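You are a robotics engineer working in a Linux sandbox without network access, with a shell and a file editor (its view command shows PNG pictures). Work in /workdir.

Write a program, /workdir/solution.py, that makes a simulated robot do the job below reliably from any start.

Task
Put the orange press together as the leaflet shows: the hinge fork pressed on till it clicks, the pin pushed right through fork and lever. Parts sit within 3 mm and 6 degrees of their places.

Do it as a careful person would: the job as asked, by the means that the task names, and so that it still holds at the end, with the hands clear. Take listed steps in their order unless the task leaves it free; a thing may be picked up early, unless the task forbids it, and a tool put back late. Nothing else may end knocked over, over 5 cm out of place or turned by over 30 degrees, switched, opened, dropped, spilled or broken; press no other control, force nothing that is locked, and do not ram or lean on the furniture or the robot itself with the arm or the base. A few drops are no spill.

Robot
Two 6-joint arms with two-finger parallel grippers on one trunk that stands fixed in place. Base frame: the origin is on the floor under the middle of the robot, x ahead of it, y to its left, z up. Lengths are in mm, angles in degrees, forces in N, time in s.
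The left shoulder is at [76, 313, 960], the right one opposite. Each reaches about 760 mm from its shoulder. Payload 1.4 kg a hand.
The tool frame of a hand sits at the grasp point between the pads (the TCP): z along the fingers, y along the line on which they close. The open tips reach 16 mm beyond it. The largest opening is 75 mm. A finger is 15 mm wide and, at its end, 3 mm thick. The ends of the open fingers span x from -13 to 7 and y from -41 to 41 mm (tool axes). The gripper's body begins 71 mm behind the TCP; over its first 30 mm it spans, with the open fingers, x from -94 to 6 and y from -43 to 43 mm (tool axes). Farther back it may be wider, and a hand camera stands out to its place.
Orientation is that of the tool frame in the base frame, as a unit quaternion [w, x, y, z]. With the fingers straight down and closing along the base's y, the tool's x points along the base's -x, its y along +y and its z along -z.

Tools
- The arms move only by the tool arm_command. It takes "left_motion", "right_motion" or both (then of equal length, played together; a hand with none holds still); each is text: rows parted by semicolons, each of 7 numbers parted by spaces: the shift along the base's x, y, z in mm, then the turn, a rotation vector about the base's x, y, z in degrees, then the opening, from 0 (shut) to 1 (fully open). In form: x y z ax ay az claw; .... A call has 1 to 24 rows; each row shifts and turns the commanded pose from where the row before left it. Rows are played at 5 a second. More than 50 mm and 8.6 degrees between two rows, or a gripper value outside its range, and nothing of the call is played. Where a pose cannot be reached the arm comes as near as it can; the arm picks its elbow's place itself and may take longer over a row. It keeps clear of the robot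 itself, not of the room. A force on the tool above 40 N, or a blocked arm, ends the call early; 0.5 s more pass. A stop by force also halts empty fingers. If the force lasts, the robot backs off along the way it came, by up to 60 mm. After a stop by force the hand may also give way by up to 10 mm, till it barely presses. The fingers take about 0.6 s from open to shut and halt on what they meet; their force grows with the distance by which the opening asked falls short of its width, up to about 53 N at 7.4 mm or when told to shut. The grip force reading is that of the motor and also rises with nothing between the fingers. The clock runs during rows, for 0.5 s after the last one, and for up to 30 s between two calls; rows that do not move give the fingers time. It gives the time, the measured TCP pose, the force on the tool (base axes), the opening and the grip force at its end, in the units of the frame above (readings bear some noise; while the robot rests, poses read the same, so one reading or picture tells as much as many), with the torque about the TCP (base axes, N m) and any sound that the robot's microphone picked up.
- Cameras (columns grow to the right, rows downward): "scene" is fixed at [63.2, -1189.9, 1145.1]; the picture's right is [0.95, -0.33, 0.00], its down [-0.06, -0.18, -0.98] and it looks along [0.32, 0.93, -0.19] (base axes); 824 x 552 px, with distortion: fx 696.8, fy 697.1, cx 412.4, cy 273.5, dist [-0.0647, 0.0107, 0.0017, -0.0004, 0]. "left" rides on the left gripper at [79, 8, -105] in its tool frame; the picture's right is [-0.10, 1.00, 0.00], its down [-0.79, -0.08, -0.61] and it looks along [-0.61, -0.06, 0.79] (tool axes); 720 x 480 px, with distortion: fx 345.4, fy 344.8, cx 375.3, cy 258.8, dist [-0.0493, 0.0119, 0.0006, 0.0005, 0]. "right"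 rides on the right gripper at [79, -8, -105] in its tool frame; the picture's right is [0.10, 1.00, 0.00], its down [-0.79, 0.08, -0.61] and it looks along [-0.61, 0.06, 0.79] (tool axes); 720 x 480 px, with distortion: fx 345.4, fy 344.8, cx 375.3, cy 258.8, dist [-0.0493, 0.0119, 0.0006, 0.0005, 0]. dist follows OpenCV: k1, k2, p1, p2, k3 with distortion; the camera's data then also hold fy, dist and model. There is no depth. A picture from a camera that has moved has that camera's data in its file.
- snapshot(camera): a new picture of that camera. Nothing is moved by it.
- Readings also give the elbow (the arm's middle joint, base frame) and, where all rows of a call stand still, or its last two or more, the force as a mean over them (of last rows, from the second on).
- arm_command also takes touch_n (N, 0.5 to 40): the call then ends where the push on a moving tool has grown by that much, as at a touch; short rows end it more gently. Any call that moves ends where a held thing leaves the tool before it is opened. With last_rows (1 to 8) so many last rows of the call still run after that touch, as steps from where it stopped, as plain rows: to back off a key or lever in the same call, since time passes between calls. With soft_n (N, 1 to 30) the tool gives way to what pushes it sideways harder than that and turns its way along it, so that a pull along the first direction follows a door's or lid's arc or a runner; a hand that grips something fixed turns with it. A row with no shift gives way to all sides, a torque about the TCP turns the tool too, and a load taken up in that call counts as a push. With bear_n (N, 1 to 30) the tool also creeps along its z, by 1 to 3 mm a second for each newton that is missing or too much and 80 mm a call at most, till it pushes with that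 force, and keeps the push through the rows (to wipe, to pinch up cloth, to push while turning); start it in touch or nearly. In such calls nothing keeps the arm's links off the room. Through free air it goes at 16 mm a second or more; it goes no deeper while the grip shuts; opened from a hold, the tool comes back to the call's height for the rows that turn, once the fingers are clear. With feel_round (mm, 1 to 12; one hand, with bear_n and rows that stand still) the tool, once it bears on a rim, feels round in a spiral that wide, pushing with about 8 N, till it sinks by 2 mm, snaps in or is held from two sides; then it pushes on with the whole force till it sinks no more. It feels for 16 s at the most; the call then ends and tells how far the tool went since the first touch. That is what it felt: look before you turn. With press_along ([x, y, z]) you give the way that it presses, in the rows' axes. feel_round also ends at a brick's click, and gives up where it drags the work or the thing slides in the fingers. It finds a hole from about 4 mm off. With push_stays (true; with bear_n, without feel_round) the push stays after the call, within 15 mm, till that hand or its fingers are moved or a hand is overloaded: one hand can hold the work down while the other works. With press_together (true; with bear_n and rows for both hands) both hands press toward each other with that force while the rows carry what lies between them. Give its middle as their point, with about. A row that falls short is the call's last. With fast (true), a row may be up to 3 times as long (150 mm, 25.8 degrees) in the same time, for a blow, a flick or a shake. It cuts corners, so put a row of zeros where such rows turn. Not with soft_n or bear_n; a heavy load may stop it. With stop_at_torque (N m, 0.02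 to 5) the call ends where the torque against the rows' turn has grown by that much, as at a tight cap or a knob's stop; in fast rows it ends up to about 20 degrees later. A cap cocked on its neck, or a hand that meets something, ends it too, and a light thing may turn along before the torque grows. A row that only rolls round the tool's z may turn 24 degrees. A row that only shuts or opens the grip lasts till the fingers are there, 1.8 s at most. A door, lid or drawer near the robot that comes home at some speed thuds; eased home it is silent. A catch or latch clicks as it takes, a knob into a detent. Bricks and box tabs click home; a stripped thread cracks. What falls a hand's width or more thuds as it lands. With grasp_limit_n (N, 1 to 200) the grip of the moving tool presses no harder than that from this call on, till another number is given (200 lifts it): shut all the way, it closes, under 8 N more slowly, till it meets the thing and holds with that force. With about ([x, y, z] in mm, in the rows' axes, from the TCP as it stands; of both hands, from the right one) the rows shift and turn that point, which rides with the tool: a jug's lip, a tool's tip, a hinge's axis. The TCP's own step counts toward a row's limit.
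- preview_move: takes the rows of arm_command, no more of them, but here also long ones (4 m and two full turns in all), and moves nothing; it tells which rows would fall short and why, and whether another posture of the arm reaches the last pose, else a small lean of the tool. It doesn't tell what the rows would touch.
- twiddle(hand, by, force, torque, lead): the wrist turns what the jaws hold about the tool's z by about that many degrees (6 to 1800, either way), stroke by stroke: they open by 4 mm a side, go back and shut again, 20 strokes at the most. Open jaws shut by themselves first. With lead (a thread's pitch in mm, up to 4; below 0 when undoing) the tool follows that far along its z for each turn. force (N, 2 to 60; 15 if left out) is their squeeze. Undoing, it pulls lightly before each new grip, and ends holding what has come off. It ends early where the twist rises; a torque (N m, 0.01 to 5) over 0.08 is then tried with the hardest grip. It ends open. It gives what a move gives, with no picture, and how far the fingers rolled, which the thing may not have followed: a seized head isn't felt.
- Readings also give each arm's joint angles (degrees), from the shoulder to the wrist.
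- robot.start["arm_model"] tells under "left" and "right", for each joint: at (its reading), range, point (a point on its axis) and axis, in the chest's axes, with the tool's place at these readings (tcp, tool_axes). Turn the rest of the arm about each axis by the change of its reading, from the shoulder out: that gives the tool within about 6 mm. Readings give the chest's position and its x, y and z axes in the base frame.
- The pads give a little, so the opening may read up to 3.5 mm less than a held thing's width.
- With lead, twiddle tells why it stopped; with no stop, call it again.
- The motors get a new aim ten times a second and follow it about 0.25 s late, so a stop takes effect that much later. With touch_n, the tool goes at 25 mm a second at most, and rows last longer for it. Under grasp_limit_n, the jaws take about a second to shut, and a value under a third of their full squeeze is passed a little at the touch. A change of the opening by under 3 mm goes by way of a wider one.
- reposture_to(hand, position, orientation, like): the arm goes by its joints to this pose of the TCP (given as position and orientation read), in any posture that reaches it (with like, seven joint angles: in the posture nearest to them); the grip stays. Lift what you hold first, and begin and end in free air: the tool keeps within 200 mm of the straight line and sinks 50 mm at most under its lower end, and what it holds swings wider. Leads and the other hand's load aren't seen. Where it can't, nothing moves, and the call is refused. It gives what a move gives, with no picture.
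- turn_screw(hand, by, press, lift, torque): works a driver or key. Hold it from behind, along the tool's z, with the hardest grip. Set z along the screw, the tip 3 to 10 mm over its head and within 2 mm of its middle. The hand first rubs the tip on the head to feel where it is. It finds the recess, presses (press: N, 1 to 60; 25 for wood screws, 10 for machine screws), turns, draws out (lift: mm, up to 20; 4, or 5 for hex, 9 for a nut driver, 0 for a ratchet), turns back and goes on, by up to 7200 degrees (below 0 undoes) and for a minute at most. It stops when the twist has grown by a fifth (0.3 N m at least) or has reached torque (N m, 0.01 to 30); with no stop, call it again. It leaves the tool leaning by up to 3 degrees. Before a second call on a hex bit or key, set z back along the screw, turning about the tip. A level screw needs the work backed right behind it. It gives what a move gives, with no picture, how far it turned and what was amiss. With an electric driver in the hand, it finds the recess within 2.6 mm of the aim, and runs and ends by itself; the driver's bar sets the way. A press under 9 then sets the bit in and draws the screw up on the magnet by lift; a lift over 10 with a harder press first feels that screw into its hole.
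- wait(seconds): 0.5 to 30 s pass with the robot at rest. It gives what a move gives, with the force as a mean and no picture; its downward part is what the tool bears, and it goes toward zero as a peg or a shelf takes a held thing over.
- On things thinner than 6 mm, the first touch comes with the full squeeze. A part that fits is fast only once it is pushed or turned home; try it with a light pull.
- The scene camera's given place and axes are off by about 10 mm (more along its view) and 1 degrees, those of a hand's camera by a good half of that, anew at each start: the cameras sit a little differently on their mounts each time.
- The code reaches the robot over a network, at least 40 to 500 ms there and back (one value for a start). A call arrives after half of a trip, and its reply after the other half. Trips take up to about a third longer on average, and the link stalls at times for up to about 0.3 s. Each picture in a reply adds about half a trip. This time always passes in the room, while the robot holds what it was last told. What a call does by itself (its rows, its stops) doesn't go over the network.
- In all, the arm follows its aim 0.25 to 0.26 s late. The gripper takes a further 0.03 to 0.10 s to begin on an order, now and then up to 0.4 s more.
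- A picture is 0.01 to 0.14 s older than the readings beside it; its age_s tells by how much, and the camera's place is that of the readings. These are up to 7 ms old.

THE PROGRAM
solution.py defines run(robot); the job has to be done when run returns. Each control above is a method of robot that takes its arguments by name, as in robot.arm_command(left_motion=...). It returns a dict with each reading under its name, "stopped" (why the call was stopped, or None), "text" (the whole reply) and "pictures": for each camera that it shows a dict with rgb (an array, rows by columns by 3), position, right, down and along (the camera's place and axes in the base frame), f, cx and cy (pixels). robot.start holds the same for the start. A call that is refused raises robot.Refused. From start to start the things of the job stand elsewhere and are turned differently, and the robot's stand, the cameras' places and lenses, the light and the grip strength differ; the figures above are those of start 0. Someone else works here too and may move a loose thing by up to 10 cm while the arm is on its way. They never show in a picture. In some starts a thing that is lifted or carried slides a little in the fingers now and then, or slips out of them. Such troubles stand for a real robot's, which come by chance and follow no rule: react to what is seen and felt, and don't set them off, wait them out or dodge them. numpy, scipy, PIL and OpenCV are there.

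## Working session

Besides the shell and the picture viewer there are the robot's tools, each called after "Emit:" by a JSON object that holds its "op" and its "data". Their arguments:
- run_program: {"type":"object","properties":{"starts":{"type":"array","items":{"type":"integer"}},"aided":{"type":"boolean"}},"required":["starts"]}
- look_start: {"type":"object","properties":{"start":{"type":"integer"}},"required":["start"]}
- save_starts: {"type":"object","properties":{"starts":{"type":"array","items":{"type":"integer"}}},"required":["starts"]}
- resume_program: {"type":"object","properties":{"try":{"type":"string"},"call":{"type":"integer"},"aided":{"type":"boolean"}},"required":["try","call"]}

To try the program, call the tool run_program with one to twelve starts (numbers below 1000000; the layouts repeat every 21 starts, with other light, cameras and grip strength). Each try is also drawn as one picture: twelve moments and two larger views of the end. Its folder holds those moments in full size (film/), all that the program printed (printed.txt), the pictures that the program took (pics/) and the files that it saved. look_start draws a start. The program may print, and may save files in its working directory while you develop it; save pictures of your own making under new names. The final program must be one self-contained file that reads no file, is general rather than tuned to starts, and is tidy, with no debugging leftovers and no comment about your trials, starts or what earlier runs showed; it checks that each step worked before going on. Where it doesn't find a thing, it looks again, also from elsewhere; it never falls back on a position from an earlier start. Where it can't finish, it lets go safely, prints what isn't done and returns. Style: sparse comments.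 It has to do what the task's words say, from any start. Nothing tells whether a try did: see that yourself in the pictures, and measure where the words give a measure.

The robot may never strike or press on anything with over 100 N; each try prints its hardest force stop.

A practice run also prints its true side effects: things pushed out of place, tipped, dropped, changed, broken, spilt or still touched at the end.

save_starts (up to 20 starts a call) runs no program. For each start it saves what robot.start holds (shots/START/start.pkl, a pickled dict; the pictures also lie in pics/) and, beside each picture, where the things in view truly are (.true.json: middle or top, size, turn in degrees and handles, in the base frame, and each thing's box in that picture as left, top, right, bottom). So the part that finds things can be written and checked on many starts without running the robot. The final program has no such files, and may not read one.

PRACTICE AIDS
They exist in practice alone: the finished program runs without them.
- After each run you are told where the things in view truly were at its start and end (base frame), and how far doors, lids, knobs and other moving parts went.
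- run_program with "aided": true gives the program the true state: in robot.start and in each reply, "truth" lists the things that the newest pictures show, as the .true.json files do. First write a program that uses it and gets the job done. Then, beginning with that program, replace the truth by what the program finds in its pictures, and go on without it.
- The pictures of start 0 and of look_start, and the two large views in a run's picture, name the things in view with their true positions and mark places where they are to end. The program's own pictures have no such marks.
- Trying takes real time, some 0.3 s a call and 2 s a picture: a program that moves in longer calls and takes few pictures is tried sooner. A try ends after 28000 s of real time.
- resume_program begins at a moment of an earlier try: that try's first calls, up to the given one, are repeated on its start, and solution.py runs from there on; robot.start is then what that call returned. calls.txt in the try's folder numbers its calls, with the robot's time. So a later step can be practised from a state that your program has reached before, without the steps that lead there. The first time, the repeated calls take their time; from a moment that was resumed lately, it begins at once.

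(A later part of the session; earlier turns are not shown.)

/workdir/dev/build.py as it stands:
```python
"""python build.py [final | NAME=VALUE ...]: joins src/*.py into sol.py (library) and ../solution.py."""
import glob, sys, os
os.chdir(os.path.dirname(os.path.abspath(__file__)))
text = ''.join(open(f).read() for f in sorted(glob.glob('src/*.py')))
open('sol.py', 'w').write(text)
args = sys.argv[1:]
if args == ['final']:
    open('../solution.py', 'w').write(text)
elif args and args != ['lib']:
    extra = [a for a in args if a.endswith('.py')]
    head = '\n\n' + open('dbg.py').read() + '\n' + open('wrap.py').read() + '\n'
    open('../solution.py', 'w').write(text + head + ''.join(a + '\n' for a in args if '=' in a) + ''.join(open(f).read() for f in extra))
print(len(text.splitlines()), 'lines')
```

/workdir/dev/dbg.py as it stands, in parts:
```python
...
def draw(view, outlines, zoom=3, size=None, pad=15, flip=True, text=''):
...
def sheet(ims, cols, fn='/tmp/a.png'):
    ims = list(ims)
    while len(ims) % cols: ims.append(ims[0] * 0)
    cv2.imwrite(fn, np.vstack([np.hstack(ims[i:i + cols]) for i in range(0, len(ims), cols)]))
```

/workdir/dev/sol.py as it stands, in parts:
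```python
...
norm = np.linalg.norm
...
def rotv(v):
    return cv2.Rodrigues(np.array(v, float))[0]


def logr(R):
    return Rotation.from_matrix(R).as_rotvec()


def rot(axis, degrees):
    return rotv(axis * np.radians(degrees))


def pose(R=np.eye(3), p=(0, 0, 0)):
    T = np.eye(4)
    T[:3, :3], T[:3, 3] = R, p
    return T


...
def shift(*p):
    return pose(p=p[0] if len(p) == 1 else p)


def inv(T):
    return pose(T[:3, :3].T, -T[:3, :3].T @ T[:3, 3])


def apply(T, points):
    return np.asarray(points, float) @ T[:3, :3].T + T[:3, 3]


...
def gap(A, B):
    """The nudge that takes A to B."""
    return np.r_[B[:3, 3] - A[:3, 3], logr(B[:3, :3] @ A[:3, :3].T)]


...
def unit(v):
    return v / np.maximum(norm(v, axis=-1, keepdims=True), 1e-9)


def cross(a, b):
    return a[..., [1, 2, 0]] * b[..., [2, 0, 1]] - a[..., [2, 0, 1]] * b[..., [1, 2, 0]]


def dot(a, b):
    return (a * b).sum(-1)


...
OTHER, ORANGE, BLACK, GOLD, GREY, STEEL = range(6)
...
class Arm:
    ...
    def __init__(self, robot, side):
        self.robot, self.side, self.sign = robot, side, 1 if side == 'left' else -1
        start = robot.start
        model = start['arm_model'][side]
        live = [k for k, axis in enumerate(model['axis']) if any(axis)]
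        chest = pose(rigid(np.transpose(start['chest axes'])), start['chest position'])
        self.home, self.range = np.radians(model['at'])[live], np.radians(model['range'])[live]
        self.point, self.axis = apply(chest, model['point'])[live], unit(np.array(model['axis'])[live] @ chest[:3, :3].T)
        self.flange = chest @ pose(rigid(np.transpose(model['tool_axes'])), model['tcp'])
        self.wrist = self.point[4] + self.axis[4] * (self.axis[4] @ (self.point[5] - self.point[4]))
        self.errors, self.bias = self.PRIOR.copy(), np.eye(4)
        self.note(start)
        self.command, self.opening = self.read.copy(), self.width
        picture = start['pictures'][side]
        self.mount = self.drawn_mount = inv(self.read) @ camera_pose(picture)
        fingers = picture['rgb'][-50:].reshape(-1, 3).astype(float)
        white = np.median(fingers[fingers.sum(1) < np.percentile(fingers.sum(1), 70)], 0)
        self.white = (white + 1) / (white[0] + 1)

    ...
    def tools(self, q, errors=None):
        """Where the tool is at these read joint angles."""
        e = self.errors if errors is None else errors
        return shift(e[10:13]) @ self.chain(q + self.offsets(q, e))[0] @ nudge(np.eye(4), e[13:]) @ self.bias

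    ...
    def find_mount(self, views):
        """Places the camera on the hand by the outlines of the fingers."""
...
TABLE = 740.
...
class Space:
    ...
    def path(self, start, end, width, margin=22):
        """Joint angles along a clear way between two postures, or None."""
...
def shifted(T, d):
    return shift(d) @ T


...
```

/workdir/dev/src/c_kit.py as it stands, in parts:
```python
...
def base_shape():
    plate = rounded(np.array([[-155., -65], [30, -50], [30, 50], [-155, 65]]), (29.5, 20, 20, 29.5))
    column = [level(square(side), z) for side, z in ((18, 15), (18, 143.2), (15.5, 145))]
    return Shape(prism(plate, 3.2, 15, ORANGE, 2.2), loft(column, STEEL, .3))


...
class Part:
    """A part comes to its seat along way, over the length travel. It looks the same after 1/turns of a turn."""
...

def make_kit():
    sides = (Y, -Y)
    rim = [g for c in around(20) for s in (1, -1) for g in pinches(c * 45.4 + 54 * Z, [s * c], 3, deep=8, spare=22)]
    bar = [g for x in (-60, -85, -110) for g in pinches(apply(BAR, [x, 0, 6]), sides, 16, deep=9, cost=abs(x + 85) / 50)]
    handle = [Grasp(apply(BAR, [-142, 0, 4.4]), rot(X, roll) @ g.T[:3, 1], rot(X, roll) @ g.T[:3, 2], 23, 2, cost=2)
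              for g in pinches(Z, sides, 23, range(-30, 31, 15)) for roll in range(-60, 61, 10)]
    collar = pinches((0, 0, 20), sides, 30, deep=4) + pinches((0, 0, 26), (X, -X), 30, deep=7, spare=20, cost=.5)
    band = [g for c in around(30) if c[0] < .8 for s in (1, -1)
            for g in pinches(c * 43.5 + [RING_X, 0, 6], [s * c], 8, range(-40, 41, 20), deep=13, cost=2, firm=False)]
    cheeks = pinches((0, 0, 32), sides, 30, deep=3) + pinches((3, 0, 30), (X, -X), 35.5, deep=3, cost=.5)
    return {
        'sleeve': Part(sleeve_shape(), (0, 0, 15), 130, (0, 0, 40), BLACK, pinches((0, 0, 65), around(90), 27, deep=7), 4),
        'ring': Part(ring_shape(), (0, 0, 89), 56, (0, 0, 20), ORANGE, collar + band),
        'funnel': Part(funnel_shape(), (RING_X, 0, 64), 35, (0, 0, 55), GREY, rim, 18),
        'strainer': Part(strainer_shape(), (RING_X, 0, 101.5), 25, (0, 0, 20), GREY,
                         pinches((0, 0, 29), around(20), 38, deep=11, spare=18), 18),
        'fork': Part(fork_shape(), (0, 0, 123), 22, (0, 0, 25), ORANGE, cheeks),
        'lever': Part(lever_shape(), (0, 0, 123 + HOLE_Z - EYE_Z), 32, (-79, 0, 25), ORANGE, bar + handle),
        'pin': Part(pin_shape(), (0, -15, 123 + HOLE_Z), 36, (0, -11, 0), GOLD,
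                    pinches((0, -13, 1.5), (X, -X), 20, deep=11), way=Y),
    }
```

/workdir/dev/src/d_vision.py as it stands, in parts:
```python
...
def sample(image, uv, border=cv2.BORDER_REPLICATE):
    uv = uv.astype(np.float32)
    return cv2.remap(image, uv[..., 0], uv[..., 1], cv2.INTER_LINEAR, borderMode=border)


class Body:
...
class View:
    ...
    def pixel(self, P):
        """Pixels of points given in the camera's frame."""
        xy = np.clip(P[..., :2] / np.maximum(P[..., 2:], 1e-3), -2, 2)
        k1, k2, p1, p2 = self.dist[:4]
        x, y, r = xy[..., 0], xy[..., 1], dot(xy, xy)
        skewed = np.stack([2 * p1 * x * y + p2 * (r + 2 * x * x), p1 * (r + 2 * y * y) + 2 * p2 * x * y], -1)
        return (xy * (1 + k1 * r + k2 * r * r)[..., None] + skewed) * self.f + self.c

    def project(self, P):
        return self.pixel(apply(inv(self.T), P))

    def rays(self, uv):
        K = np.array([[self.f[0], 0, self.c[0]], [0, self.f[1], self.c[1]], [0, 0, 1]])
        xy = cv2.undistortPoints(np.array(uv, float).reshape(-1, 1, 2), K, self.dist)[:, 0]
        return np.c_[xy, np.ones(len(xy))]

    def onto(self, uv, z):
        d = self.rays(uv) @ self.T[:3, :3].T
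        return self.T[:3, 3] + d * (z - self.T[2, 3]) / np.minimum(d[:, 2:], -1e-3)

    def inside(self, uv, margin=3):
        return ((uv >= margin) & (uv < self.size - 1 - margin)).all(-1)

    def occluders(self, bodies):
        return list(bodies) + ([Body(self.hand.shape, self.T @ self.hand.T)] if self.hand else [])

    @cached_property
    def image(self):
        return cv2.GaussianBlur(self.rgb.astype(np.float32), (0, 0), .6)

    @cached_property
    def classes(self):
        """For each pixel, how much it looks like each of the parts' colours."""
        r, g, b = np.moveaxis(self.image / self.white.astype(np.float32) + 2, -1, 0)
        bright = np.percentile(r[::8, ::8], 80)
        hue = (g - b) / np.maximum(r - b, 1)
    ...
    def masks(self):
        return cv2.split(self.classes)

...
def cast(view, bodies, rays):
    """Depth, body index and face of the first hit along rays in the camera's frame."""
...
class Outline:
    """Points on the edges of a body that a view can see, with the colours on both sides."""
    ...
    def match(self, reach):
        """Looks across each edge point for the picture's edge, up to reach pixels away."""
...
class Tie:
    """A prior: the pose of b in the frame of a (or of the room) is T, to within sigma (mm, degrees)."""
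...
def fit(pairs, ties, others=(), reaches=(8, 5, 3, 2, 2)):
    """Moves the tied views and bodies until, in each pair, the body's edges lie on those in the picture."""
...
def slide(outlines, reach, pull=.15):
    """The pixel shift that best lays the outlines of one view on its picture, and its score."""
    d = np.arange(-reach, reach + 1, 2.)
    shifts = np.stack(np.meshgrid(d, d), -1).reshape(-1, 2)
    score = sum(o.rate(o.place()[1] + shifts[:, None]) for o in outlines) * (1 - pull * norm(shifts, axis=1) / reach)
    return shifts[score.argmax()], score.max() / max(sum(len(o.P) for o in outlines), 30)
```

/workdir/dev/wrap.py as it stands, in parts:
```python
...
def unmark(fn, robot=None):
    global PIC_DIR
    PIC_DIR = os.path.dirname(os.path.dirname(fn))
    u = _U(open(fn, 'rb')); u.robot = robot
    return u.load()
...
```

Emit:
{"op": "run_program", "data": {"starts": [0,1,4,13,14,15,16,19]}}

```text
start 0: the program ran to its end; ended at 42 s after 32 calls; force stops 0; side effects: none; picture: runs/008_start0/film.png
truly, at the start (base frame, mm): column sleeve middle [463.0, -29.0, 777.0], turned 88.0 degrees; ring bracket middle [611.0, -234.0, 757.0], turned -114.0 degrees; juice funnel middle [645.0, 300.0, 771.0], turned -90.0 degrees; cone strainer middle [516.0, 305.0, 765.0], turned -76.0 degrees; press lever middle [536.0, 178.0, 774.0], turned -174.0 degrees; hinge pin middle [476.0, 25.0, 749.0], turned -105.0 degrees; hinge fork middle [470.0, -136.0, 768.0], turned 4.0 degrees; clay griddle middle [490.0, -480.0, 755.0], turned -70.0 degrees; banana leaf tamale middle [290.0, 766.0, 760.0], turned 2.0 degrees; corn husk tamale middle [360.0, 766.0, 760.0], turned 1.0 degrees; banana leaf tamale middle [428.0, 766.0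, 760.0], turned 2.0 degrees; corn husk tamale middle [500.0, 766.0, 760.0], turned -1.0 degrees; brazier base middle [541.0, -685.0, 799.0], turned -90.0 degrees; tamale tray middle [395.0, 830.0, 746.0], turned 0.0 degrees
truly, at the end (base frame, mm): column sleeve middle [463.0, -29.0, 777.0], turned 88.0 degrees; ring bracket middle [611.0, -234.0, 757.0], turned -114.0 degrees; juice funnel middle [645.0, 300.0, 771.0], turned -90.0 degrees; cone strainer middle [516.0, 305.0, 765.0], turned -76.0 degrees; press lever middle [536.0, 178.0, 774.0], turned -174.0 degrees; hinge pin middle [476.0, 25.0, 749.0], turned -105.0 degrees; hinge fork middle [470.0, -136.0, 768.0], turned 4.0 degrees; clay griddle middle [490.0, -480.0, 755.0], turned -70.0 degrees; banana leaf tamale middle [290.0, 766.0, 760.0], turned 2.0 degrees; corn husk tamale middle [360.0, 766.0, 760.0], turned 1.0 degrees; banana leaf tamale middle [428.0, 766.0, 760.0], turned 2.0 degrees; corn husk tamale middle [500.0, 766.0, 760.0], turned -1.0 degrees; brazier base middle [541.0, -685.0, 799.0], turned -90.0 degrees; tamale tray middle [395.0, 830.0, 746.0], turned 0.0 degrees
/workdir/runs/008_start0 True
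left 33.875562849034374 30 None (np.float64(2.0857413433053473), np.float64(0.5041357923684259))
left 42.169516936853874 5 None (np.float64(2.0858564399566495), np.float64(0.26867279080120593))
left 9.513958778617173 15 None (np.float64(0.6542542712873858), np.float64(0.5753976954449362))
left 24.222874652621574 13 None (np.float64(2.2926868721905302), np.float64(0.3131162262700933))
left 49.97708971679822 12 None (np.float64(1.8171393410308982), np.float64(0.1962359716276538))
right 33.8859423789234 25 None (np.float64(0.9777800294582276), np.float64(0.30590303359883353))
right 42.184972680943275 5 None (np.float64(1.0726873222751971), np.float64(0.2808367533038585))
right 9.514831555456254 15 None (np.float64(0.993264325422241), np.float64(0.5860626772800529))
right 24.22158425997032 13 None (np.float64(2.044961926407444), np.float64(0.1887331055181677))
right 49.98637511550185 12 None (np.float64(0.8054848075556109), np.float64(0.4362061797034981))

start 1: the program ran to its end; ended at 38 s after 32 calls; force stops 0; side effects: none; picture: runs/008_start1/film.png
truly, at the start (base frame, mm): column sleeve middle [254.0, -203.0, 777.0], turned 14.0 degrees; ring bracket middle [468.0, -287.0, 757.0], turned -135.0 degrees; juice funnel middle [622.0, 306.0, 771.0], turned 6.0 degrees; cone strainer middle [316.0, 342.0, 765.0], turned -29.0 degrees; press lever middle [388.0, 176.0, 774.0], turned 162.0 degrees; hinge pin middle [279.0, -75.0, 749.0], turned 5.0 degrees; hinge fork middle [265.0, -349.0, 768.0], turned 167.0 degrees; orange press base middle [465.0, -48.0, 812.0], turned -90.0 degrees; orange press leaflet middle [699.0, 26.0, 873.0], turned -89.0 degrees; clay griddle middle [340.0, -530.0, 755.0], turned -70.0 degrees
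truly, at the end (base frame, mm): column sleeve middle [254.0, -203.0, 777.0], turned 14.0 degrees; ring bracket middle [468.0, -287.0, 757.0], turned -135.0 degrees; juice funnel middle [622.0, 306.0, 771.0], turned 6.0 degrees; cone strainer middle [316.0, 342.0, 765.0], turned -29.0 degrees; press lever middle [388.0, 176.0, 774.0], turned 162.0 degrees; hinge pin middle [279.0, -75.0, 749.0], turned 5.0 degrees; hinge fork middle [265.0, -349.0, 768.0], turned 167.0 degrees; orange press base middle [465.0, -48.0, 812.0], turned -90.0 degrees; orange press leaflet middle [699.0, 26.0, 873.0], turned -89.0 degrees; clay griddle middle [340.0, -530.0, 755.0], turned -70.0 degrees
/workdir/runs/008_start1 True
left 33.908190122127095 13 None (np.float64(1.0504804343379628), np.float64(0.3690542444238242))
left 42.21788917301267 5 None (np.float64(2.2968763196530566), np.float64(0.36631362053103433))
left 9.55811044090172 14 None (np.float64(1.7349705425649802), np.float64(0.28559290776788815))
left 24.270998528996756 13 None (np.float64(0.946116180292076), np.float64(0.3313637903411305))
left 50.03004338971642 12 None (np.float64(1.9324124030553604), np.float64(0.19901503984075525))
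right 33.91976606483798 12 None (np.float64(0.6210777979681572), np.float64(0.3051573768973314))
right 42.22502842689529 5 None (np.float64(0.9653641492081146), np.float64(0.3801395193823885))
right 9.561223986715493 15 None (np.float64(1.7336500880088177), np.float64(0.2537166003610774))
right 24.273854353039688 13 None (np.float64(1.8388118420395483), np.float64(0.17614611513191744))
right 50.03159553612672 12 None (np.float64(0.807739770107086), np.float64(0.1741795223657363))

start 4: the program crashed; ended at 23 s after 17 calls; force stops 0; side effects: none; picture: runs/008_start4/film.png
truly, at the start (base frame, mm): column sleeve middle [344.0, -228.0, 777.0], turned -133.0 degrees; ring bracket middle [717.0, -207.0, 757.0], turned -47.0 degrees; juice funnel middle [573.0, 373.0, 771.0], turned 165.0 degrees; cone strainer middle [438.0, 373.0, 765.0], turned -95.0 degrees; press lever middle [470.0, 235.0, 774.0], turned 178.0 degrees; hinge pin middle [443.0, -114.0, 749.0], turned 174.0 degrees; hinge fork middle [446.0, -249.0, 768.0], turned 67.0 degrees; clay griddle middle [440.0, -430.0, 755.0], turned -70.0 degrees; brazier base middle [491.0, -635.0, 799.0], turned -90.0 degrees; banana leaf tamale middle [240.0, 816.0, 760.0], turned 2.0 degrees; corn husk tamale middle [310.0, 816.0, 760.0], turned 1.0 degrees; pot frame middle [625.0, -410.0, 750.0], turned -90.0 degrees; banana leaf tamale middle [378.0, 816.0, 760.0], turned 2.0 degrees
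truly, at the end (base frame, mm): column sleeve middle [344.0, -228.0, 777.0], turned -133.0 degrees; ring bracket middle [717.0, -207.0, 757.0], turned -47.0 degrees; juice funnel middle [573.0, 373.0, 771.0], turned 165.0 degrees; cone strainer middle [438.0, 373.0, 765.0], turned -95.0 degrees; press lever middle [470.0, 235.0, 774.0], turned 178.0 degrees; hinge pin middle [443.0, -114.0, 749.0], turned 174.0 degrees; hinge fork middle [446.0, -249.0, 768.0], turned 67.0 degrees; clay griddle middle [440.0, -430.0, 755.0], turned -70.0 degrees; brazier base middle [491.0, -635.0, 799.0], turned -90.0 degrees; corn husk tamale middle [310.0, 816.0, 760.0], turned 1.0 degrees; pot frame middle [625.0, -410.0, 750.0], turned -90.0 degrees; banana leaf tamale middle [378.0, 816.0, 760.0], turned 2.0 degrees
/workdir/runs/008_start4 True
left 33.923026221035116 29 None (np.float64(1.9111176736063658), np.float64(0.26056578129338914))
left 42.232943733286334 5 None (np.float64(2.4945596972986985), np.float64(0.307268717242784))
left 9.565656626538283 15 None (np.float64(1.715110848160942), np.float64(0.354081279741251))
left 24.28271724487085 13 None (np.float64(1.225289938601577), np.float64(0.07775194584536395))
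left 50.042681013083026 12 None (np.float64(2.537902786346554), np.float64(0.2763766570368145))
Traceback (most recent call last):
  File "solution.py", line 1063, in run
    print(a.side, a.slack(q), len(Q), a.play(Q[1::2].tolist() + [q], 2), apart(a.read, a.command))
                                      ~~~~~~^^^^^^^^^^^^^^^^^^^^^^^^^^^
  File "solution.py", line 708, in play
    self.note(self.robot.arm_command(**{self.side + '_motion': text}, **options))
              ~~~~~~~~~~~~~~~~~~~~~~^^^^^^^^^^^^^^^^^^^^^^^^^^^^^^^^^^^^^^^^^^^^
  File "solution.py", line 1023, in call
    r = getattr(s._r, k)(**kw); COUNT['calls'] += 1
Refused: 1.001 is not a number from 0 to 1

start 13: the program crashed; ended at 22 s after 17 calls; force stops 0; side effects: none; picture: runs/008_start13/film.png
truly, at the start (base frame, mm): column sleeve middle [445.0, 104.0, 777.0], turned -100.0 degrees; ring bracket middle [705.0, -159.0, 757.0], turned -1.0 degrees; juice funnel middle [592.0, 332.0, 771.0], turned 76.0 degrees; cone strainer middle [448.0, 359.0, 765.0], turned -9.0 degrees; press lever middle [507.0, 208.0, 774.0], turned -177.0 degrees; hinge pin middle [433.0, -110.0, 749.0], turned -39.0 degrees; hinge fork middle [491.0, -205.0, 768.0], turned 88.0 degrees; clay griddle middle [440.0, -430.0, 755.0], turned -70.0 degrees; brazier base middle [491.0, -635.0, 799.0], turned -90.0 degrees; banana leaf tamale middle [240.0, 816.0, 760.0], turned 2.0 degrees; corn husk tamale middle [310.0, 816.0, 760.0], turned 1.0 degrees; pot frame middle [625.0, -410.0, 750.0], turned -90.0 degrees; banana leaf tamale middle [378.0, 816.0, 760.0], turned 2.0 degrees; corn husk tamale middle [450.0, 816.0, 760.0], turned -1.0 degrees
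truly, at the end (base frame, mm): column sleeve middle [445.0, 104.0, 777.0], turned -100.0 degrees; ring bracket middle [705.0, -159.0, 757.0], turned -1.0 degrees; juice funnel middle [592.0, 332.0, 771.0], turned 76.0 degrees; cone strainer middle [448.0, 359.0, 765.0], turned -9.0 degrees; press lever middle [507.0, 208.0, 774.0], turned -177.0 degrees; hinge pin middle [433.0, -110.0, 749.0], turned -39.0 degrees; hinge fork middle [491.0, -205.0, 768.0], turned 88.0 degrees; clay griddle middle [440.0, -430.0, 755.0], turned -70.0 degrees; brazier base middle [491.0, -635.0, 799.0], turned -90.0 degrees; banana leaf tamale middle [240.0, 816.0, 760.0], turned 2.0 degrees; corn husk tamale middle [310.0, 816.0, 760.0], turned 1.0 degrees; banana leaf tamale middle [378.0, 816.0, 760.0], turned 2.0 degrees; pot frame middle [625.0, -410.0, 750.0], turned -90.0 degrees; corn husk tamale middle [450.0, 816.0, 760.0], turned -1.0 degrees
/workdir/runs/008_start13 True
left 33.90215216424604 32 None (np.float64(0.9861563662955448), np.float64(0.4973022430545673))
left 42.20607746093297 5 None (np.float64(3.8529856771584043), np.float64(0.3727932398676278))
left 9.548897922665217 15 None (np.float64(1.5636973910205236), np.float64(0.4062813611227614))
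left 24.260808643872245 13 None (np.float64(2.022709418459478), np.float64(0.18028034043628427))
left 50.01725680345282 12 None (np.float64(1.721013186442947), np.float64(0.4757674678057939))
Traceback (most recent call last):
  File "solution.py", line 1063, in run
    print(a.side, a.slack(q), len(Q), a.play(Q[1::2].tolist() + [q], 2), apart(a.read, a.command))
                                      ~~~~~~^^^^^^^^^^^^^^^^^^^^^^^^^^^
  File "solution.py", line 708, in play
    self.note(self.robot.arm_command(**{self.side + '_motion': text}, **options))
              ~~~~~~~~~~~~~~~~~~~~~~^^^^^^^^^^^^^^^^^^^^^^^^^^^^^^^^^^^^^^^^^^^^
  File "solution.py", line 1023, in call
    r = getattr(s._r, k)(**kw); COUNT['calls'] += 1
Refused: 1.003 is not a number from 0 to 1

start 14: the program ran to its end; ended at 41 s after 32 calls; force stops 0; side effects: none; picture: runs/008_start14/film.png
truly, at the start (base frame, mm): column sleeve middle [412.0, -18.0, 777.0], turned -108.0 degrees; ring bracket middle [302.0, -324.0, 757.0], turned 173.0 degrees; juice funnel middle [654.0, -16.0, 771.0], turned -50.0 degrees; cone strainer middle [598.0, 232.0, 765.0], turned 7.0 degrees; press lever middle [470.0, 51.0, 774.0], turned 131.0 degrees; hinge pin middle [212.0, -170.0, 749.0], turned -106.0 degrees; hinge fork middle [334.0, -90.0, 768.0], turned 21.0 degrees; orange press base middle [437.0, -150.0, 812.0], turned -135.0 degrees; orange press leaflet middle [617.0, -300.0, 873.0], turned -135.0 degrees
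truly, at the end (base frame, mm): column sleeve middle [412.0, -18.0, 777.0], turned -108.0 degrees; ring bracket middle [302.0, -324.0, 757.0], turned 173.0 degrees; juice funnel middle [654.0, -16.0, 771.0], turned -50.0 degrees; cone strainer middle [598.0, 232.0, 765.0], turned 7.0 degrees; press lever middle [470.0, 51.0, 774.0], turned 131.0 degrees; hinge pin middle [212.0, -170.0, 749.0], turned -106.0 degrees; hinge fork middle [334.0, -90.0, 768.0], turned 21.0 degrees; orange press base middle [437.0, -150.0, 812.0], turned -135.0 degrees; orange press leaflet middle [617.0, -300.0, 873.0], turned -135.0 degrees
/workdir/runs/008_start14 True
left 33.94060176017067 13 None (np.float64(0.9165055617279894), np.float64(0.35564071266116953))
left 42.23631015351759 5 None (np.float64(2.717606648131751), np.float64(0.3945397127667299))
left 9.565542775534567 15 None (np.float64(0.9516674290020527), np.float64(0.35419094826278197))
left 24.2769802659706 13 None (np.float64(1.3998577441007896), np.float64(0.158720903680368))
left 50.03830756301182 12 None (np.float64(1.916479901928538), np.float64(0.2765915738125735))
right 33.940200839518596 13 None (np.float64(1.7616343468032467), np.float64(0.3057863627512799))
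right 42.24336997608246 5 None (np.float64(1.1861456740540597), np.float64(0.3974470648983219))
right 9.570758733153728 15 None (np.float64(1.0342477524472902), np.float64(0.3375863410446337))
right 24.27994435926916 13 None (np.float64(2.83495707732529), np.float64(0.3012504900813273))
right 50.0427192398603 12 None (np.float64(1.7665572364034985), np.float64(0.21744910195105807))

start 15: the program crashed; ended at 0 s after 1 calls; force stops 0; side effects: none; picture: runs/008_start15/film.png
truly, at the start (base frame, mm): column sleeve middle [417.0, -333.0, 777.0], turned 85.0 degrees; ring bracket middle [513.0, -212.0, 757.0], turned 169.0 degrees; juice funnel middle [725.0, 224.0, 771.0], turned 135.0 degrees; cone strainer middle [419.0, 323.0, 765.0], turned -122.0 degrees; press lever middle [392.0, 170.0, 774.0], turned -177.0 degrees; hinge pin middle [380.0, -19.0, 749.0], turned -166.0 degrees; hinge fork middle [342.0, -199.0, 768.0], turned 125.0 degrees; orange press base middle [515.0, 2.0, 812.0], turned -90.0 degrees; clay griddle middle [390.0, -480.0, 755.0], turned -70.0 degrees; orange press leaflet middle [717.0, -77.0, 873.0], turned -92.0 degrees
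truly, at the end (base frame, mm): column sleeve middle [417.0, -333.0, 777.0], turned 85.0 degrees; ring bracket middle [513.0, -212.0, 757.0], turned 169.0 degrees; juice funnel middle [725.0, 224.0, 771.0], turned 135.0 degrees; cone strainer middle [419.0, 323.0, 765.0], turned -122.0 degrees; press lever middle [392.0, 170.0, 774.0], turned -177.0 degrees; hinge pin middle [380.0, -19.0, 749.0], turned -166.0 degrees; hinge fork middle [342.0, -199.0, 768.0], turned 125.0 degrees; orange press base middle [515.0, 2.0, 812.0], turned -90.0 degrees; clay griddle middle [390.0, -480.0, 755.0], turned -70.0 degrees; orange press leaflet middle [717.0, -77.0, 873.0], turned -92.0 degrees
/workdir/runs/008_start15 True
Traceback (most recent call last):
  File "solution.py", line 1063, in run
    print(a.side, a.slack(q), len(Q), a.play(Q[1::2].tolist() + [q], 2), apart(a.read, a.command))
                                      ~~~~~~^^^^^^^^^^^^^^^^^^^^^^^^^^^
  File "solution.py", line 708, in play
    self.note(self.robot.arm_command(**{self.side + '_motion': text}, **options))
              ~~~~~~~~~~~~~~~~~~~~~~^^^^^^^^^^^^^^^^^^^^^^^^^^^^^^^^^^^^^^^^^^^^
  File "solution.py", line 1023, in call
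    r = getattr(s._r, k)(**kw); COUNT['calls'] += 1
Refused: 1.003 is not a number from 0 to 1

start 16: the program ran to its end; ended at 39 s after 32 calls; force stops 0; side effects: none; picture: runs/008_start16/film.png
truly, at the start (base frame, mm): column sleeve middle [367.0, -386.0, 777.0], turned -133.0 degrees; ring bracket middle [465.0, -328.0, 757.0], turned -84.0 degrees; juice funnel middle [532.0, 242.0, 771.0], turned -156.0 degrees; cone strainer middle [358.0, 255.0, 765.0], turned -107.0 degrees; press lever middle [403.0, 118.0, 774.0], turned -179.0 degrees; hinge pin middle [395.0, -85.0, 749.0], turned 47.0 degrees; hinge fork middle [359.0, -237.0, 768.0], turned 55.0 degrees; orange press base middle [515.0, -98.0, 812.0], turned -90.0 degrees; orange press leaflet middle [721.0, -60.0, 873.0], turned -94.0 degrees
truly, at the end (base frame, mm): column sleeve middle [367.0, -386.0, 777.0], turned -133.0 degrees; ring bracket middle [465.0, -328.0, 757.0], turned -84.0 degrees; juice funnel middle [532.0, 242.0, 771.0], turned -156.0 degrees; cone strainer middle [358.0, 255.0, 765.0], turned -107.0 degrees; press lever middle [403.0, 118.0, 774.0], turned -179.0 degrees; hinge pin middle [395.0, -85.0, 749.0], turned 47.0 degrees; hinge fork middle [359.0, -237.0, 768.0], turned 55.0 degrees; orange press base middle [515.0, -98.0, 812.0], turned -90.0 degrees; orange press leaflet middle [721.0, -60.0, 873.0], turned -94.0 degrees
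/workdir/runs/008_start16 True
left 33.90136327497766 14 None (np.float64(2.357958504960426), np.float64(0.53330263338725))
left 42.206015861552 5 None (np.float64(2.259655830476521), np.float64(0.4711059408482547))
left 9.546704374021067 15 None (np.float64(1.0455142070908698), np.float64(0.15009713851961087))
left 24.259166157407677 13 None (np.float64(1.4846641030296783), np.float64(0.22475275620358545))
left 50.01599507802747 12 None (np.float64(2.4544278670126154), np.float64(0.3303338763412593))
right 33.90666966366452 12 None (np.float64(1.418688311163926), np.float64(0.2650296290242897))
right 42.205831920033845 5 None (np.float64(2.7207902678331983), np.float64(0.31869163599373956))
right 9.541179380831116 15 None (np.float64(0.9159181269675577), np.float64(0.5598251796576588))
right 24.251325650626356 13 None (np.float64(2.814186961998521), np.float64(0.12253492800056345))
right 50.008967954169556 12 None (np.float64(1.3155979454404552), np.float64(0.0604298462953385))

start 19: the program crashed; ended at 0 s after 1 calls; force stops 0; side effects: none; picture: runs/008_start19/film.png
truly, at the start (base frame, mm): column sleeve middle [454.0, -193.0, 777.0], turned 122.0 degrees; ring bracket middle [562.0, -356.0, 757.0], turned 174.0 degrees; juice funnel middle [740.0, 111.0, 771.0], turned -123.0 degrees; cone strainer middle [459.0, 236.0, 765.0], turned 13.0 degrees; press lever middle [522.0, 75.0, 774.0], turned 164.0 degrees; hinge pin middle [371.0, -162.0, 749.0], turned 93.0 degrees; hinge fork middle [463.0, -261.0, 768.0], turned 69.0 degrees; corn husk tamale middle [310.0, 616.0, 760.0], turned 1.0 degrees; banana leaf tamale middle [240.0, 616.0, 760.0], turned 2.0 degrees; banana leaf tamale middle [378.0, 616.0, 760.0], turned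 2.0 degrees; corn husk tamale middle [450.0, 616.0, 760.0], turned -1.0 degrees; tamale tray middle [345.0, 680.0, 746.0], turned 0.0 degrees; clay griddle middle [440.0, -630.0, 755.0], turned -70.0 degrees; banana leaf tamale middle [313.0, 746.0, 760.0], turned -2.0 degrees; corn husk tamale middle [381.0, 746.0, 760.0], turned -1.0 degrees; banana leaf tamale middle [451.0, 746.0, 760.0], turned -2.0 degrees
truly, at the end (base frame, mm): column sleeve middle [454.0, -193.0, 777.0], turned 122.0 degrees; ring bracket middle [562.0, -356.0, 757.0], turned 174.0 degrees; juice funnel middle [740.0, 111.0, 771.0], turned -123.0 degrees; cone strainer middle [459.0, 236.0, 765.0], turned 13.0 degrees; press lever middle [522.0, 75.0, 774.0], turned 164.0 degrees; hinge pin middle [371.0, -162.0, 749.0], turned 93.0 degrees; hinge fork middle [463.0, -261.0, 768.0], turned 69.0 degrees; corn husk tamale middle [310.0, 616.0, 760.0], turned 1.0 degrees; banana leaf tamale middle [240.0, 616.0, 760.0], turned 2.0 degrees; banana leaf tamale middle [378.0, 616.0, 760.0], turned 2.0 degrees; corn husk tamale middle [450.0, 616.0, 760.0], turned -1.0 degrees; tamale tray middle [345.0, 680.0, 746.0], turned 0.0 degrees; clay griddle middle [440.0, -630.0, 755.0], turned -70.0 degrees; banana leaf tamale middle [313.0, 746.0, 760.0], turned -2.0 degrees; corn husk tamale middle [381.0, 746.0, 760.0], turned -1.0 degrees; banana leaf tamale middle [451.0, 746.0, 760.0], turned -2.0 degrees
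/workdir/runs/008_start19 True
Traceback (most recent call last):
  File "solution.py", line 1063, in run
    print(a.side, a.slack(q), len(Q), a.play(Q[1::2].tolist() + [q], 2), apart(a.read, a.command))
                                      ~~~~~~^^^^^^^^^^^^^^^^^^^^^^^^^^^
  File "solution.py", line 708, in play
    self.note(self.robot.arm_command(**{self.side + '_motion': text}, **options))
              ~~~~~~~~~~~~~~~~~~~~~~^^^^^^^^^^^^^^^^^^^^^^^^^^^^^^^^^^^^^^^^^^^^
  File "solution.py", line 1023, in call
    r = getattr(s._r, k)(**kw); COUNT['calls'] += 1
Refused: 1.001 is not a number from 0 to 1
```

```bash
cd /workdir/dev; sed -i 's/self.command, self.opening = self.read.copy(), self.width/self.command, self.opening = self.read.copy(), 75./' src/e_arm.py; ls ../runs/008_start0 ../runs/008_start0/pics; cat > lib.py <<'EOF'
import os
_d = os.path.dirname(os.path.abspath(__file__)) if '__file__' in globals() else '/workdir/dev'
for _f in ('sol.py', 'dbg.py', 'wrap.py'):
    exec(compile(open('/workdir/dev/' + _f).read(), '/workdir/dev/' + _f, 'exec'))
def marks(run, tag=''):
    return sorted(glob.glob('/workdir/runs/%s/marks/*%s*' % (run, tag)))
EOF
python build.py lib; cat > /tmp/t.py <<'EOF'
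exec(open('/workdir/dev/lib.py').read())
arms,V=unmark(marks('008_start0')[0])
sheet([cv2.resize(v.rgb[::-1,::-1,::-1],(480,320),interpolation=cv2.INTER_AREA) for v in V],3)
EOF
python /tmp/t.py
```

```text
../runs/008_start0:
calls.pkl
calls.txt
film
film.png
marks
pics
printed.txt
solution.py

../runs/008_start0/pics:
000_left.json
000_left.png
000_right.json
000_right.png
000_scene.json
000_scene.png
002_left.json
002_left.png
006_left.json
006_left.png
011_left.json
011_left.png
013_left.json
013_left.png
016_left.json
016_left.png
018_left.json
018_left.png
022_right.json
022_right.png
026_right.json
026_right.png
030_right.json
030_right.png
033_right.json
033_right.png
036_right.json
036_right.png
038_right.json
038_right.png
967 lines
```

View /tmp/a.png

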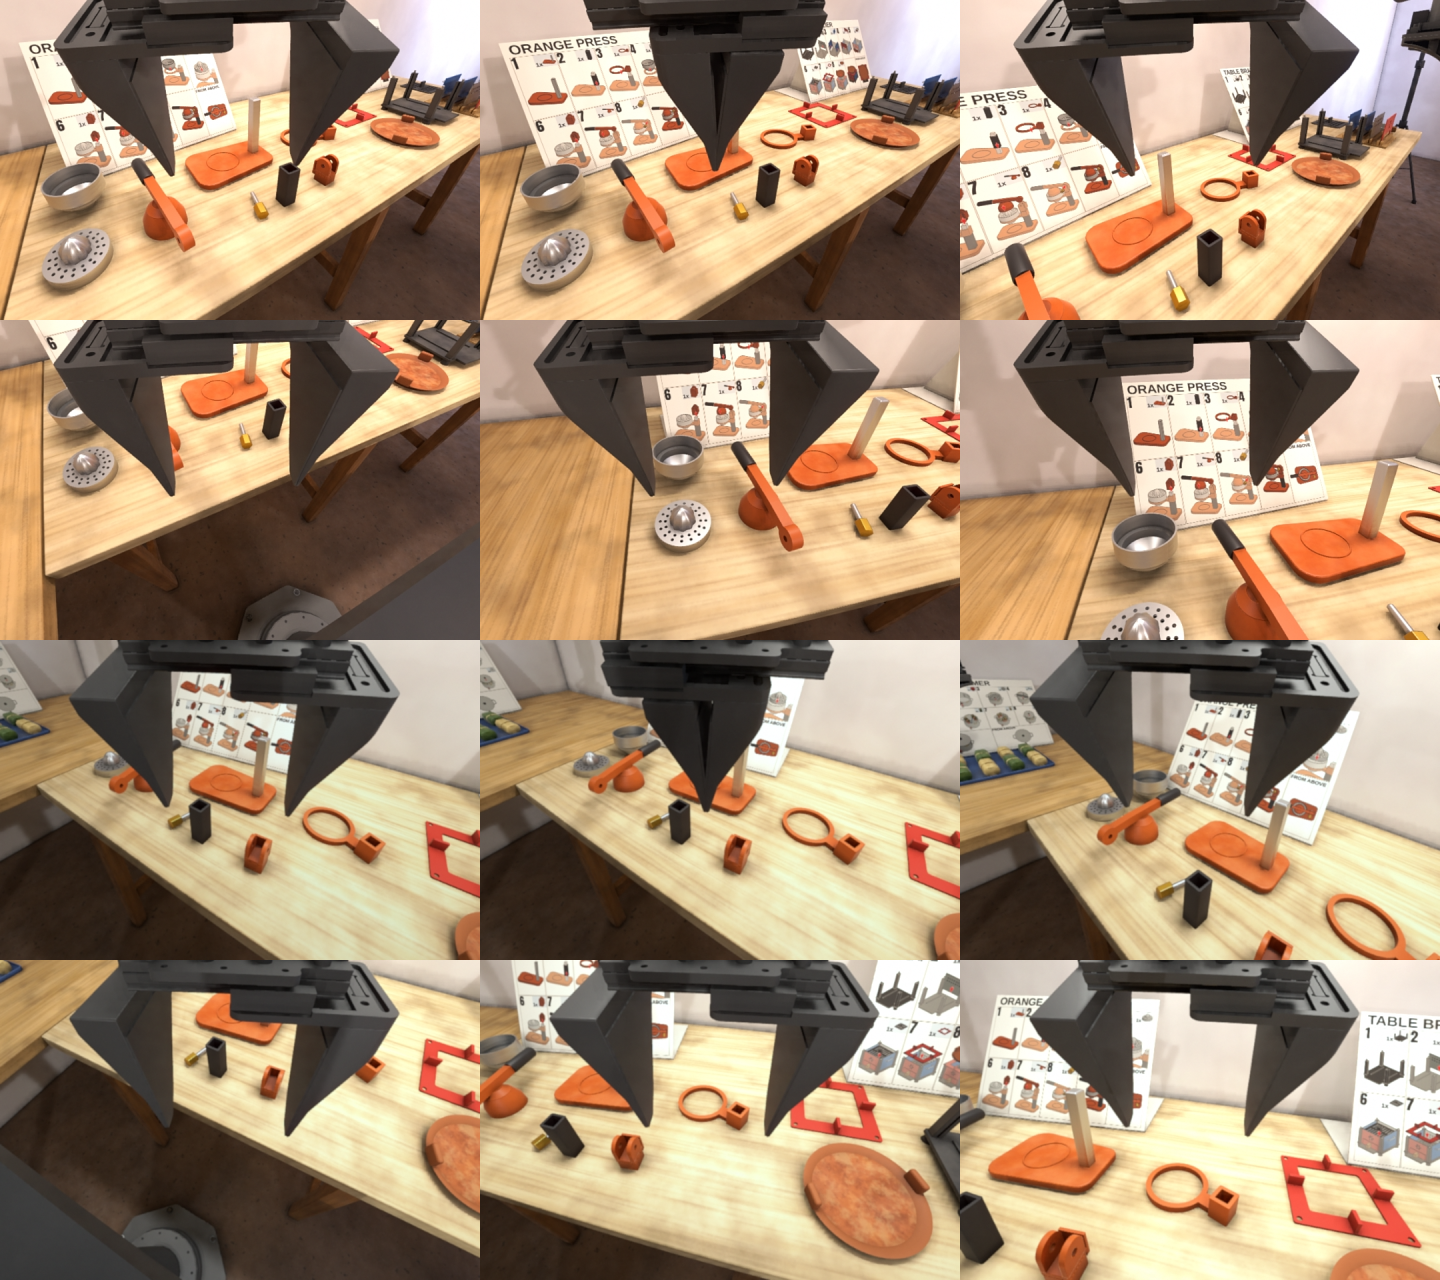

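```bash
cd /workdir/dev; python - <<'EOF'
p='/workdir/dev/src/d_vision.py'
s=open(p).read()
s=s.replace('''    @cached_property
    def image(self):''','''    def cover(self, bodies, margin=2):
        """The pixels that these bodies or the hand take up."""
        mask = np.zeros(self.rgb.shape[:2], np.uint8)
        for body in self.occluders(bodies):
            M, s = inv(self.T) @ body.T, body.shape
            V = apply(M, s.V)
            faces = s.F[(s.N @ inv(M)[:3, 3] > s.level) & (V[s.F, 2] > 5).all(1)]
            for corners in np.rint(self.pixel(V)).astype(np.int32)[faces]:
                cv2.fillConvexPoly(mask, corners, 1)
        return cv2.dilate(mask, np.ones((2 * margin + 1,) * 2, np.uint8)).astype(np.float32)

    @cached_property
    def image(self):''')
s+='''

def register(view, bodies, reach, others=(), spins=(0,), mm=15, degrees=4):
    """Moves the camera so that bodies of known place fall on their pictures. Returns outlines and covariance."""
    start, best = view.T, []
    for spin in spins:
        view.T = start @ pose(rot(Z, spin))
        outlines = [Outline(view, b, [*bodies, *others], step=5, most=120, margin=-reach / 2) for b in bodies]
        pixels, score = slide(outlines, reach)
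        middle = view.project(apply(bodies[0].T, bodies[0].shape.middle))
        seen, meant = unit(view.rays([middle + pixels, middle]))
        best.append((score, view.T @ pose(rotv(cross(seen, meant)))))
    view.T = max(best, key=lambda b: b[0])[1]
    reaches = (12, 8, 6, 4, 3, 2, 2) if reach > 15 else (6, 4, 3, 2, 2)
    return fit([(view, b) for b in bodies], [Tie(view, mm, degrees, T=start)], [*bodies, *others], reaches)


def support(outlines, least=40):
    counts = [len(o.P) for o in outlines]
    return np.dot(counts, [o.support() for o in outlines]) / max(sum(counts), least)
'''
open(p,'w').write(s)
p='/workdir/dev/src/c_kit.py'
s=open(p).read()
s=s.replace('''def make_kit():''','''BASE = Part(base_shape(), (0, 0, 0), 0, (-62, 0, 15), ORANGE, [])
BASE.rests = [np.eye(4)]


def make_kit():''')
open(p,'w').write(s)
EOF
cat > src/g_find.py <<'EOF'


# ---------------------------------------------------------------- finding things on the table

CELL = 5.
GRID = np.stack(np.meshgrid(np.arange(150, 900, CELL), np.arange(-560, 560, CELL), indexing='ij'), -1)


def table_layer(view, image, cover, height):
    """An image laid out on the table's grid, and the cells that the view shows."""
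    C = apply(inv(view.T), np.dstack([GRID, np.full(GRID.shape[:2], TABLE + height)]))
    uv = view.pixel(C)
    return sample(image, uv), (C[..., 2] > 40) * view.inside(uv) * (1 - sample(cover, uv))


def seeds(part, rest, views, others, centre, radius, count):
    """Places on the table where the views agree on the part's colour."""
    votes, voters, height = 0, 0, apply(rest, part.anchor)[2]
    for view in views:
        colour, shown = table_layer(view, view.masks[part.colour - 1], view.cover(others), height)
        votes, voters = votes + colour * shown, voters + shown
    score = cv2.GaussianBlur(votes / (voters + .5), (0, 0), max(part.shape.radius / 6 / CELL, 1))
    score *= norm(GRID - centre[:2], axis=2) < radius
    found = []
    while len(found) < count and score.max() > .12:
        found.append(GRID.reshape(-1, 2)[score.argmax()])
        score *= norm(GRID - found[-1], axis=2) > max(part.shape.radius * .45, 22)
    return [np.r_[p, TABLE + height] for p in found]


def on_table(body, mm=1.5, degrees=.7):
    return Tie(body, (25, 25, mm), (degrees, degrees, 25))


def clarity(view, point, radius, others):
    """How large and how freely a ball round the point shows in a view."""
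    ball = unit(np.random.default_rng(0).normal(size=(40, 3))) * radius * [.7, .7, .3] + point
    C = apply(inv(view.T), ball)
    free = (C[:, 2] > 40) & view.inside(view.pixel(C)) & (cast(view, view.occluders(others), C / C[:, 2:])[0] > C[:, 2])
    return free.mean() ** 3 * 300 / norm(point - view.T[:3, 3])


def hunt(part, rest, seed, view, others, reach=16, slop=1.):
    """Fits of the part, lying as rest, near a seed point in one view: (support, body), the best first."""
    trials, anchor = [], apply(rest, part.anchor)
    span = 360 / part.turns if rest[2, 2] > .9 else 360
    for yaw in np.linspace(0, span, int(np.ceil(span * part.shape.radius / 800)) if span > 20 else 1, endpoint=False):
        body = Body(part.shape, pose(rot(Z, yaw), seed) @ shift(-anchor) @ rest)
        outline = Outline(view, body, others, step=4, most=90)
        if len(outline.P) > 10:
            pixels, score = slide([outline], reach)
            body.T = shifted(body.T, view.onto(view.project(seed) + pixels, seed[2])[0] - seed)
            trials.append((score * len(outline.P) ** .3, body))
    trials = sorted(trials, key=lambda t: -t[0])[:4]
    reaches = (12, 8, 6, 4, 3, 2, 2) if slop > 2 else (7, 4, 3, 2, 2)
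    fits = [(support(fit([(view, b)], [on_table(b, 1.5 * slop, .7 * slop)], others, reaches)[0]), b) for _, b in trials]
    return sorted(fits, key=lambda t: -t[0])


def find(part, views, others, centre=np.zeros(3), radius=2000, rests=None, slop=1., enough=.62):
    """The best fit of a part in these views: its support and its body."""
    best = (0, None)
    for rest in rests or part.rests:
        for seed in seeds(part, rest, views, others, centre, radius, 5):
            clear = np.array([clarity(v, seed, part.shape.radius, others) for v in views])
            ranked = [views[k] for k in np.argsort(-clear)[:3] if clear[k] > .25 * clear.max()]
            for score, body in hunt(part, rest, seed, ranked[0], others, 16 if slop < 2 else 24, slop)[:2] if ranked else []:
                if len(ranked) > 1 and score > .25:
                    score = joint_fit(body, ranked, others)
                best = max(best, (score, body), key=lambda t: t[0])
            if best[0] > enough:
                return best
    return best


def joint_fit(body, views, others):
    """Fits a body on the table to several views, whose cameras may give a little. Returns the support."""
    poses = [v.T for v in views]
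    ties = [on_table(body)] + [Tie(v, 1., .25) for v in views]
    outlines, _ = fit([(v, body) for v in views], ties, others, (7, 4, 3, 2, 2))
    score = support(outlines)
    for v, T in zip(views, poses):
        v.T = T
    return score
EOF
python build.py lib; cat > /tmp/t.py <<'EOF'
exec(open('/workdir/dev/lib.py').read())
ims=[]
for r in ('008_start0','008_start1','008_start14','008_start16'):
    arms,V=unmark(marks(r)[0])
    for a,W in zip(arms,(V[:6],V[6:])):
        t=time.time(); a.find_mount(W[:2]); 
        print(r,a.side,'mount',gap(a.drawn_mount,a.mount)*[1,1,1,57,57,57],a.white,'%.1fs'%(time.time()-t))
        for v in W[2:]: v.T=a.tools(v.q)[0]@a.mount; v.hand.T=inv(a.mount)
        for v in (W[0],W[2]):
            t=time.time(); s,b=find(BASE,[v],[],slop=5)
            if b is None: print('none'); continue
            print('  %.2f'%s,b.T[:3,3],np.degrees(logr(b.T[:3,:3])),'%.1fs'%(time.time()-t))
            o=Outline(v,b); o.match(2); ims.append(draw(v,[o],size=300,text='%.2f'%s))
sheet(ims,4)
EOF
python /tmp/t.py
```

```text
1086 lines
008_start0 left mount [ 3.13  3.72 -0.29  0.02 -0.29  0.04] [1.   0.88 0.79] 2.1s
  0.93 [608.93 -60.01 729.  ] [  0.     1.13 -90.91] 0.8s
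  0.96 [611.91 -58.54 730.72] [  0.21   0.93 -90.96] 0.9s
008_start0 right mount [ 4.76 -1.84 -6.36 -0.22  0.15  0.36] [1.   0.97 0.93] 1.7s
  0.79 [629.97 -61.64 753.05] [  3.16  -0.85 -92.67] 0.7s
  0.91 [619.59 -53.58 750.35] [  3.21   0.57 -92.8 ] 1.0s
008_start1 left mount [ 1.94  0.23  6.45 -0.86  0.16  0.13] [1.   0.91 0.85] 1.4s
  0.96 [ 488.48 -116.44  756.41] [  1.13  -3.76 -87.4 ] 0.9s
  0.92 [ 480.26 -125.09  757.26] [ -0.04  -4.05 -87.55] 0.9s
008_start1 right mount [-1.98  0.96 -0.06 -0.36  0.26  0.08] [1.  0.9 0.8] 1.3s
  0.95 [ 451.88 -114.82  728.58] [ -2.48   1.98 -88.68] 0.7s
  0.66 [ 457.1  -119.8   737.29] [ -5.57   2.   -86.79] 0.6s
008_start14 left mount [-7.21  2.12 13.47 -0.01 -0.19 -0.44] [1.   0.92 0.9 ] 1.2s
  0.79 [ 384.94 -183.94  724.62] [   1.95    2.54 -136.97] 0.9s
  0.89 [ 392.82 -188.15  726.51] [   2.38    1.76 -137.08] 1.2s
008_start14 right mount [ 2.25  0.43 -7.14  0.02  0.38 -0.34] [1.   0.93 0.91] 1.5s
  0.94 [ 395.44 -177.49  740.31] [   3.18    3.06 -135.64] 2.6s
  0.24 [509.36  63.66 744.72] [ -1.65   1.69 -43.14] 4.7s
008_start16 left mount [-3.14  0.5  -2.38  0.44 -0.46 -0.13] [1.   0.9  0.82] 1.4s
  0.93 [ 519.84 -163.29  745.61] [ -1.64  -1.   -88.53] 0.8s
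  0.98 [ 512.58 -167.41  744.65] [ -2.17  -0.63 -89.1 ] 1.2s
008_start16 right mount [ 2.72  1.63  1.8  -0.24  0.34 -0.27] [1.   0.94 0.84] 1.7s
  0.95 [ 516.64 -164.78  739.69] [ -0.66  -1.25 -89.56] 1.0s
  0.97 [ 517.01 -164.29  741.93] [ -0.46  -1.19 -89.89] 1.5s
```

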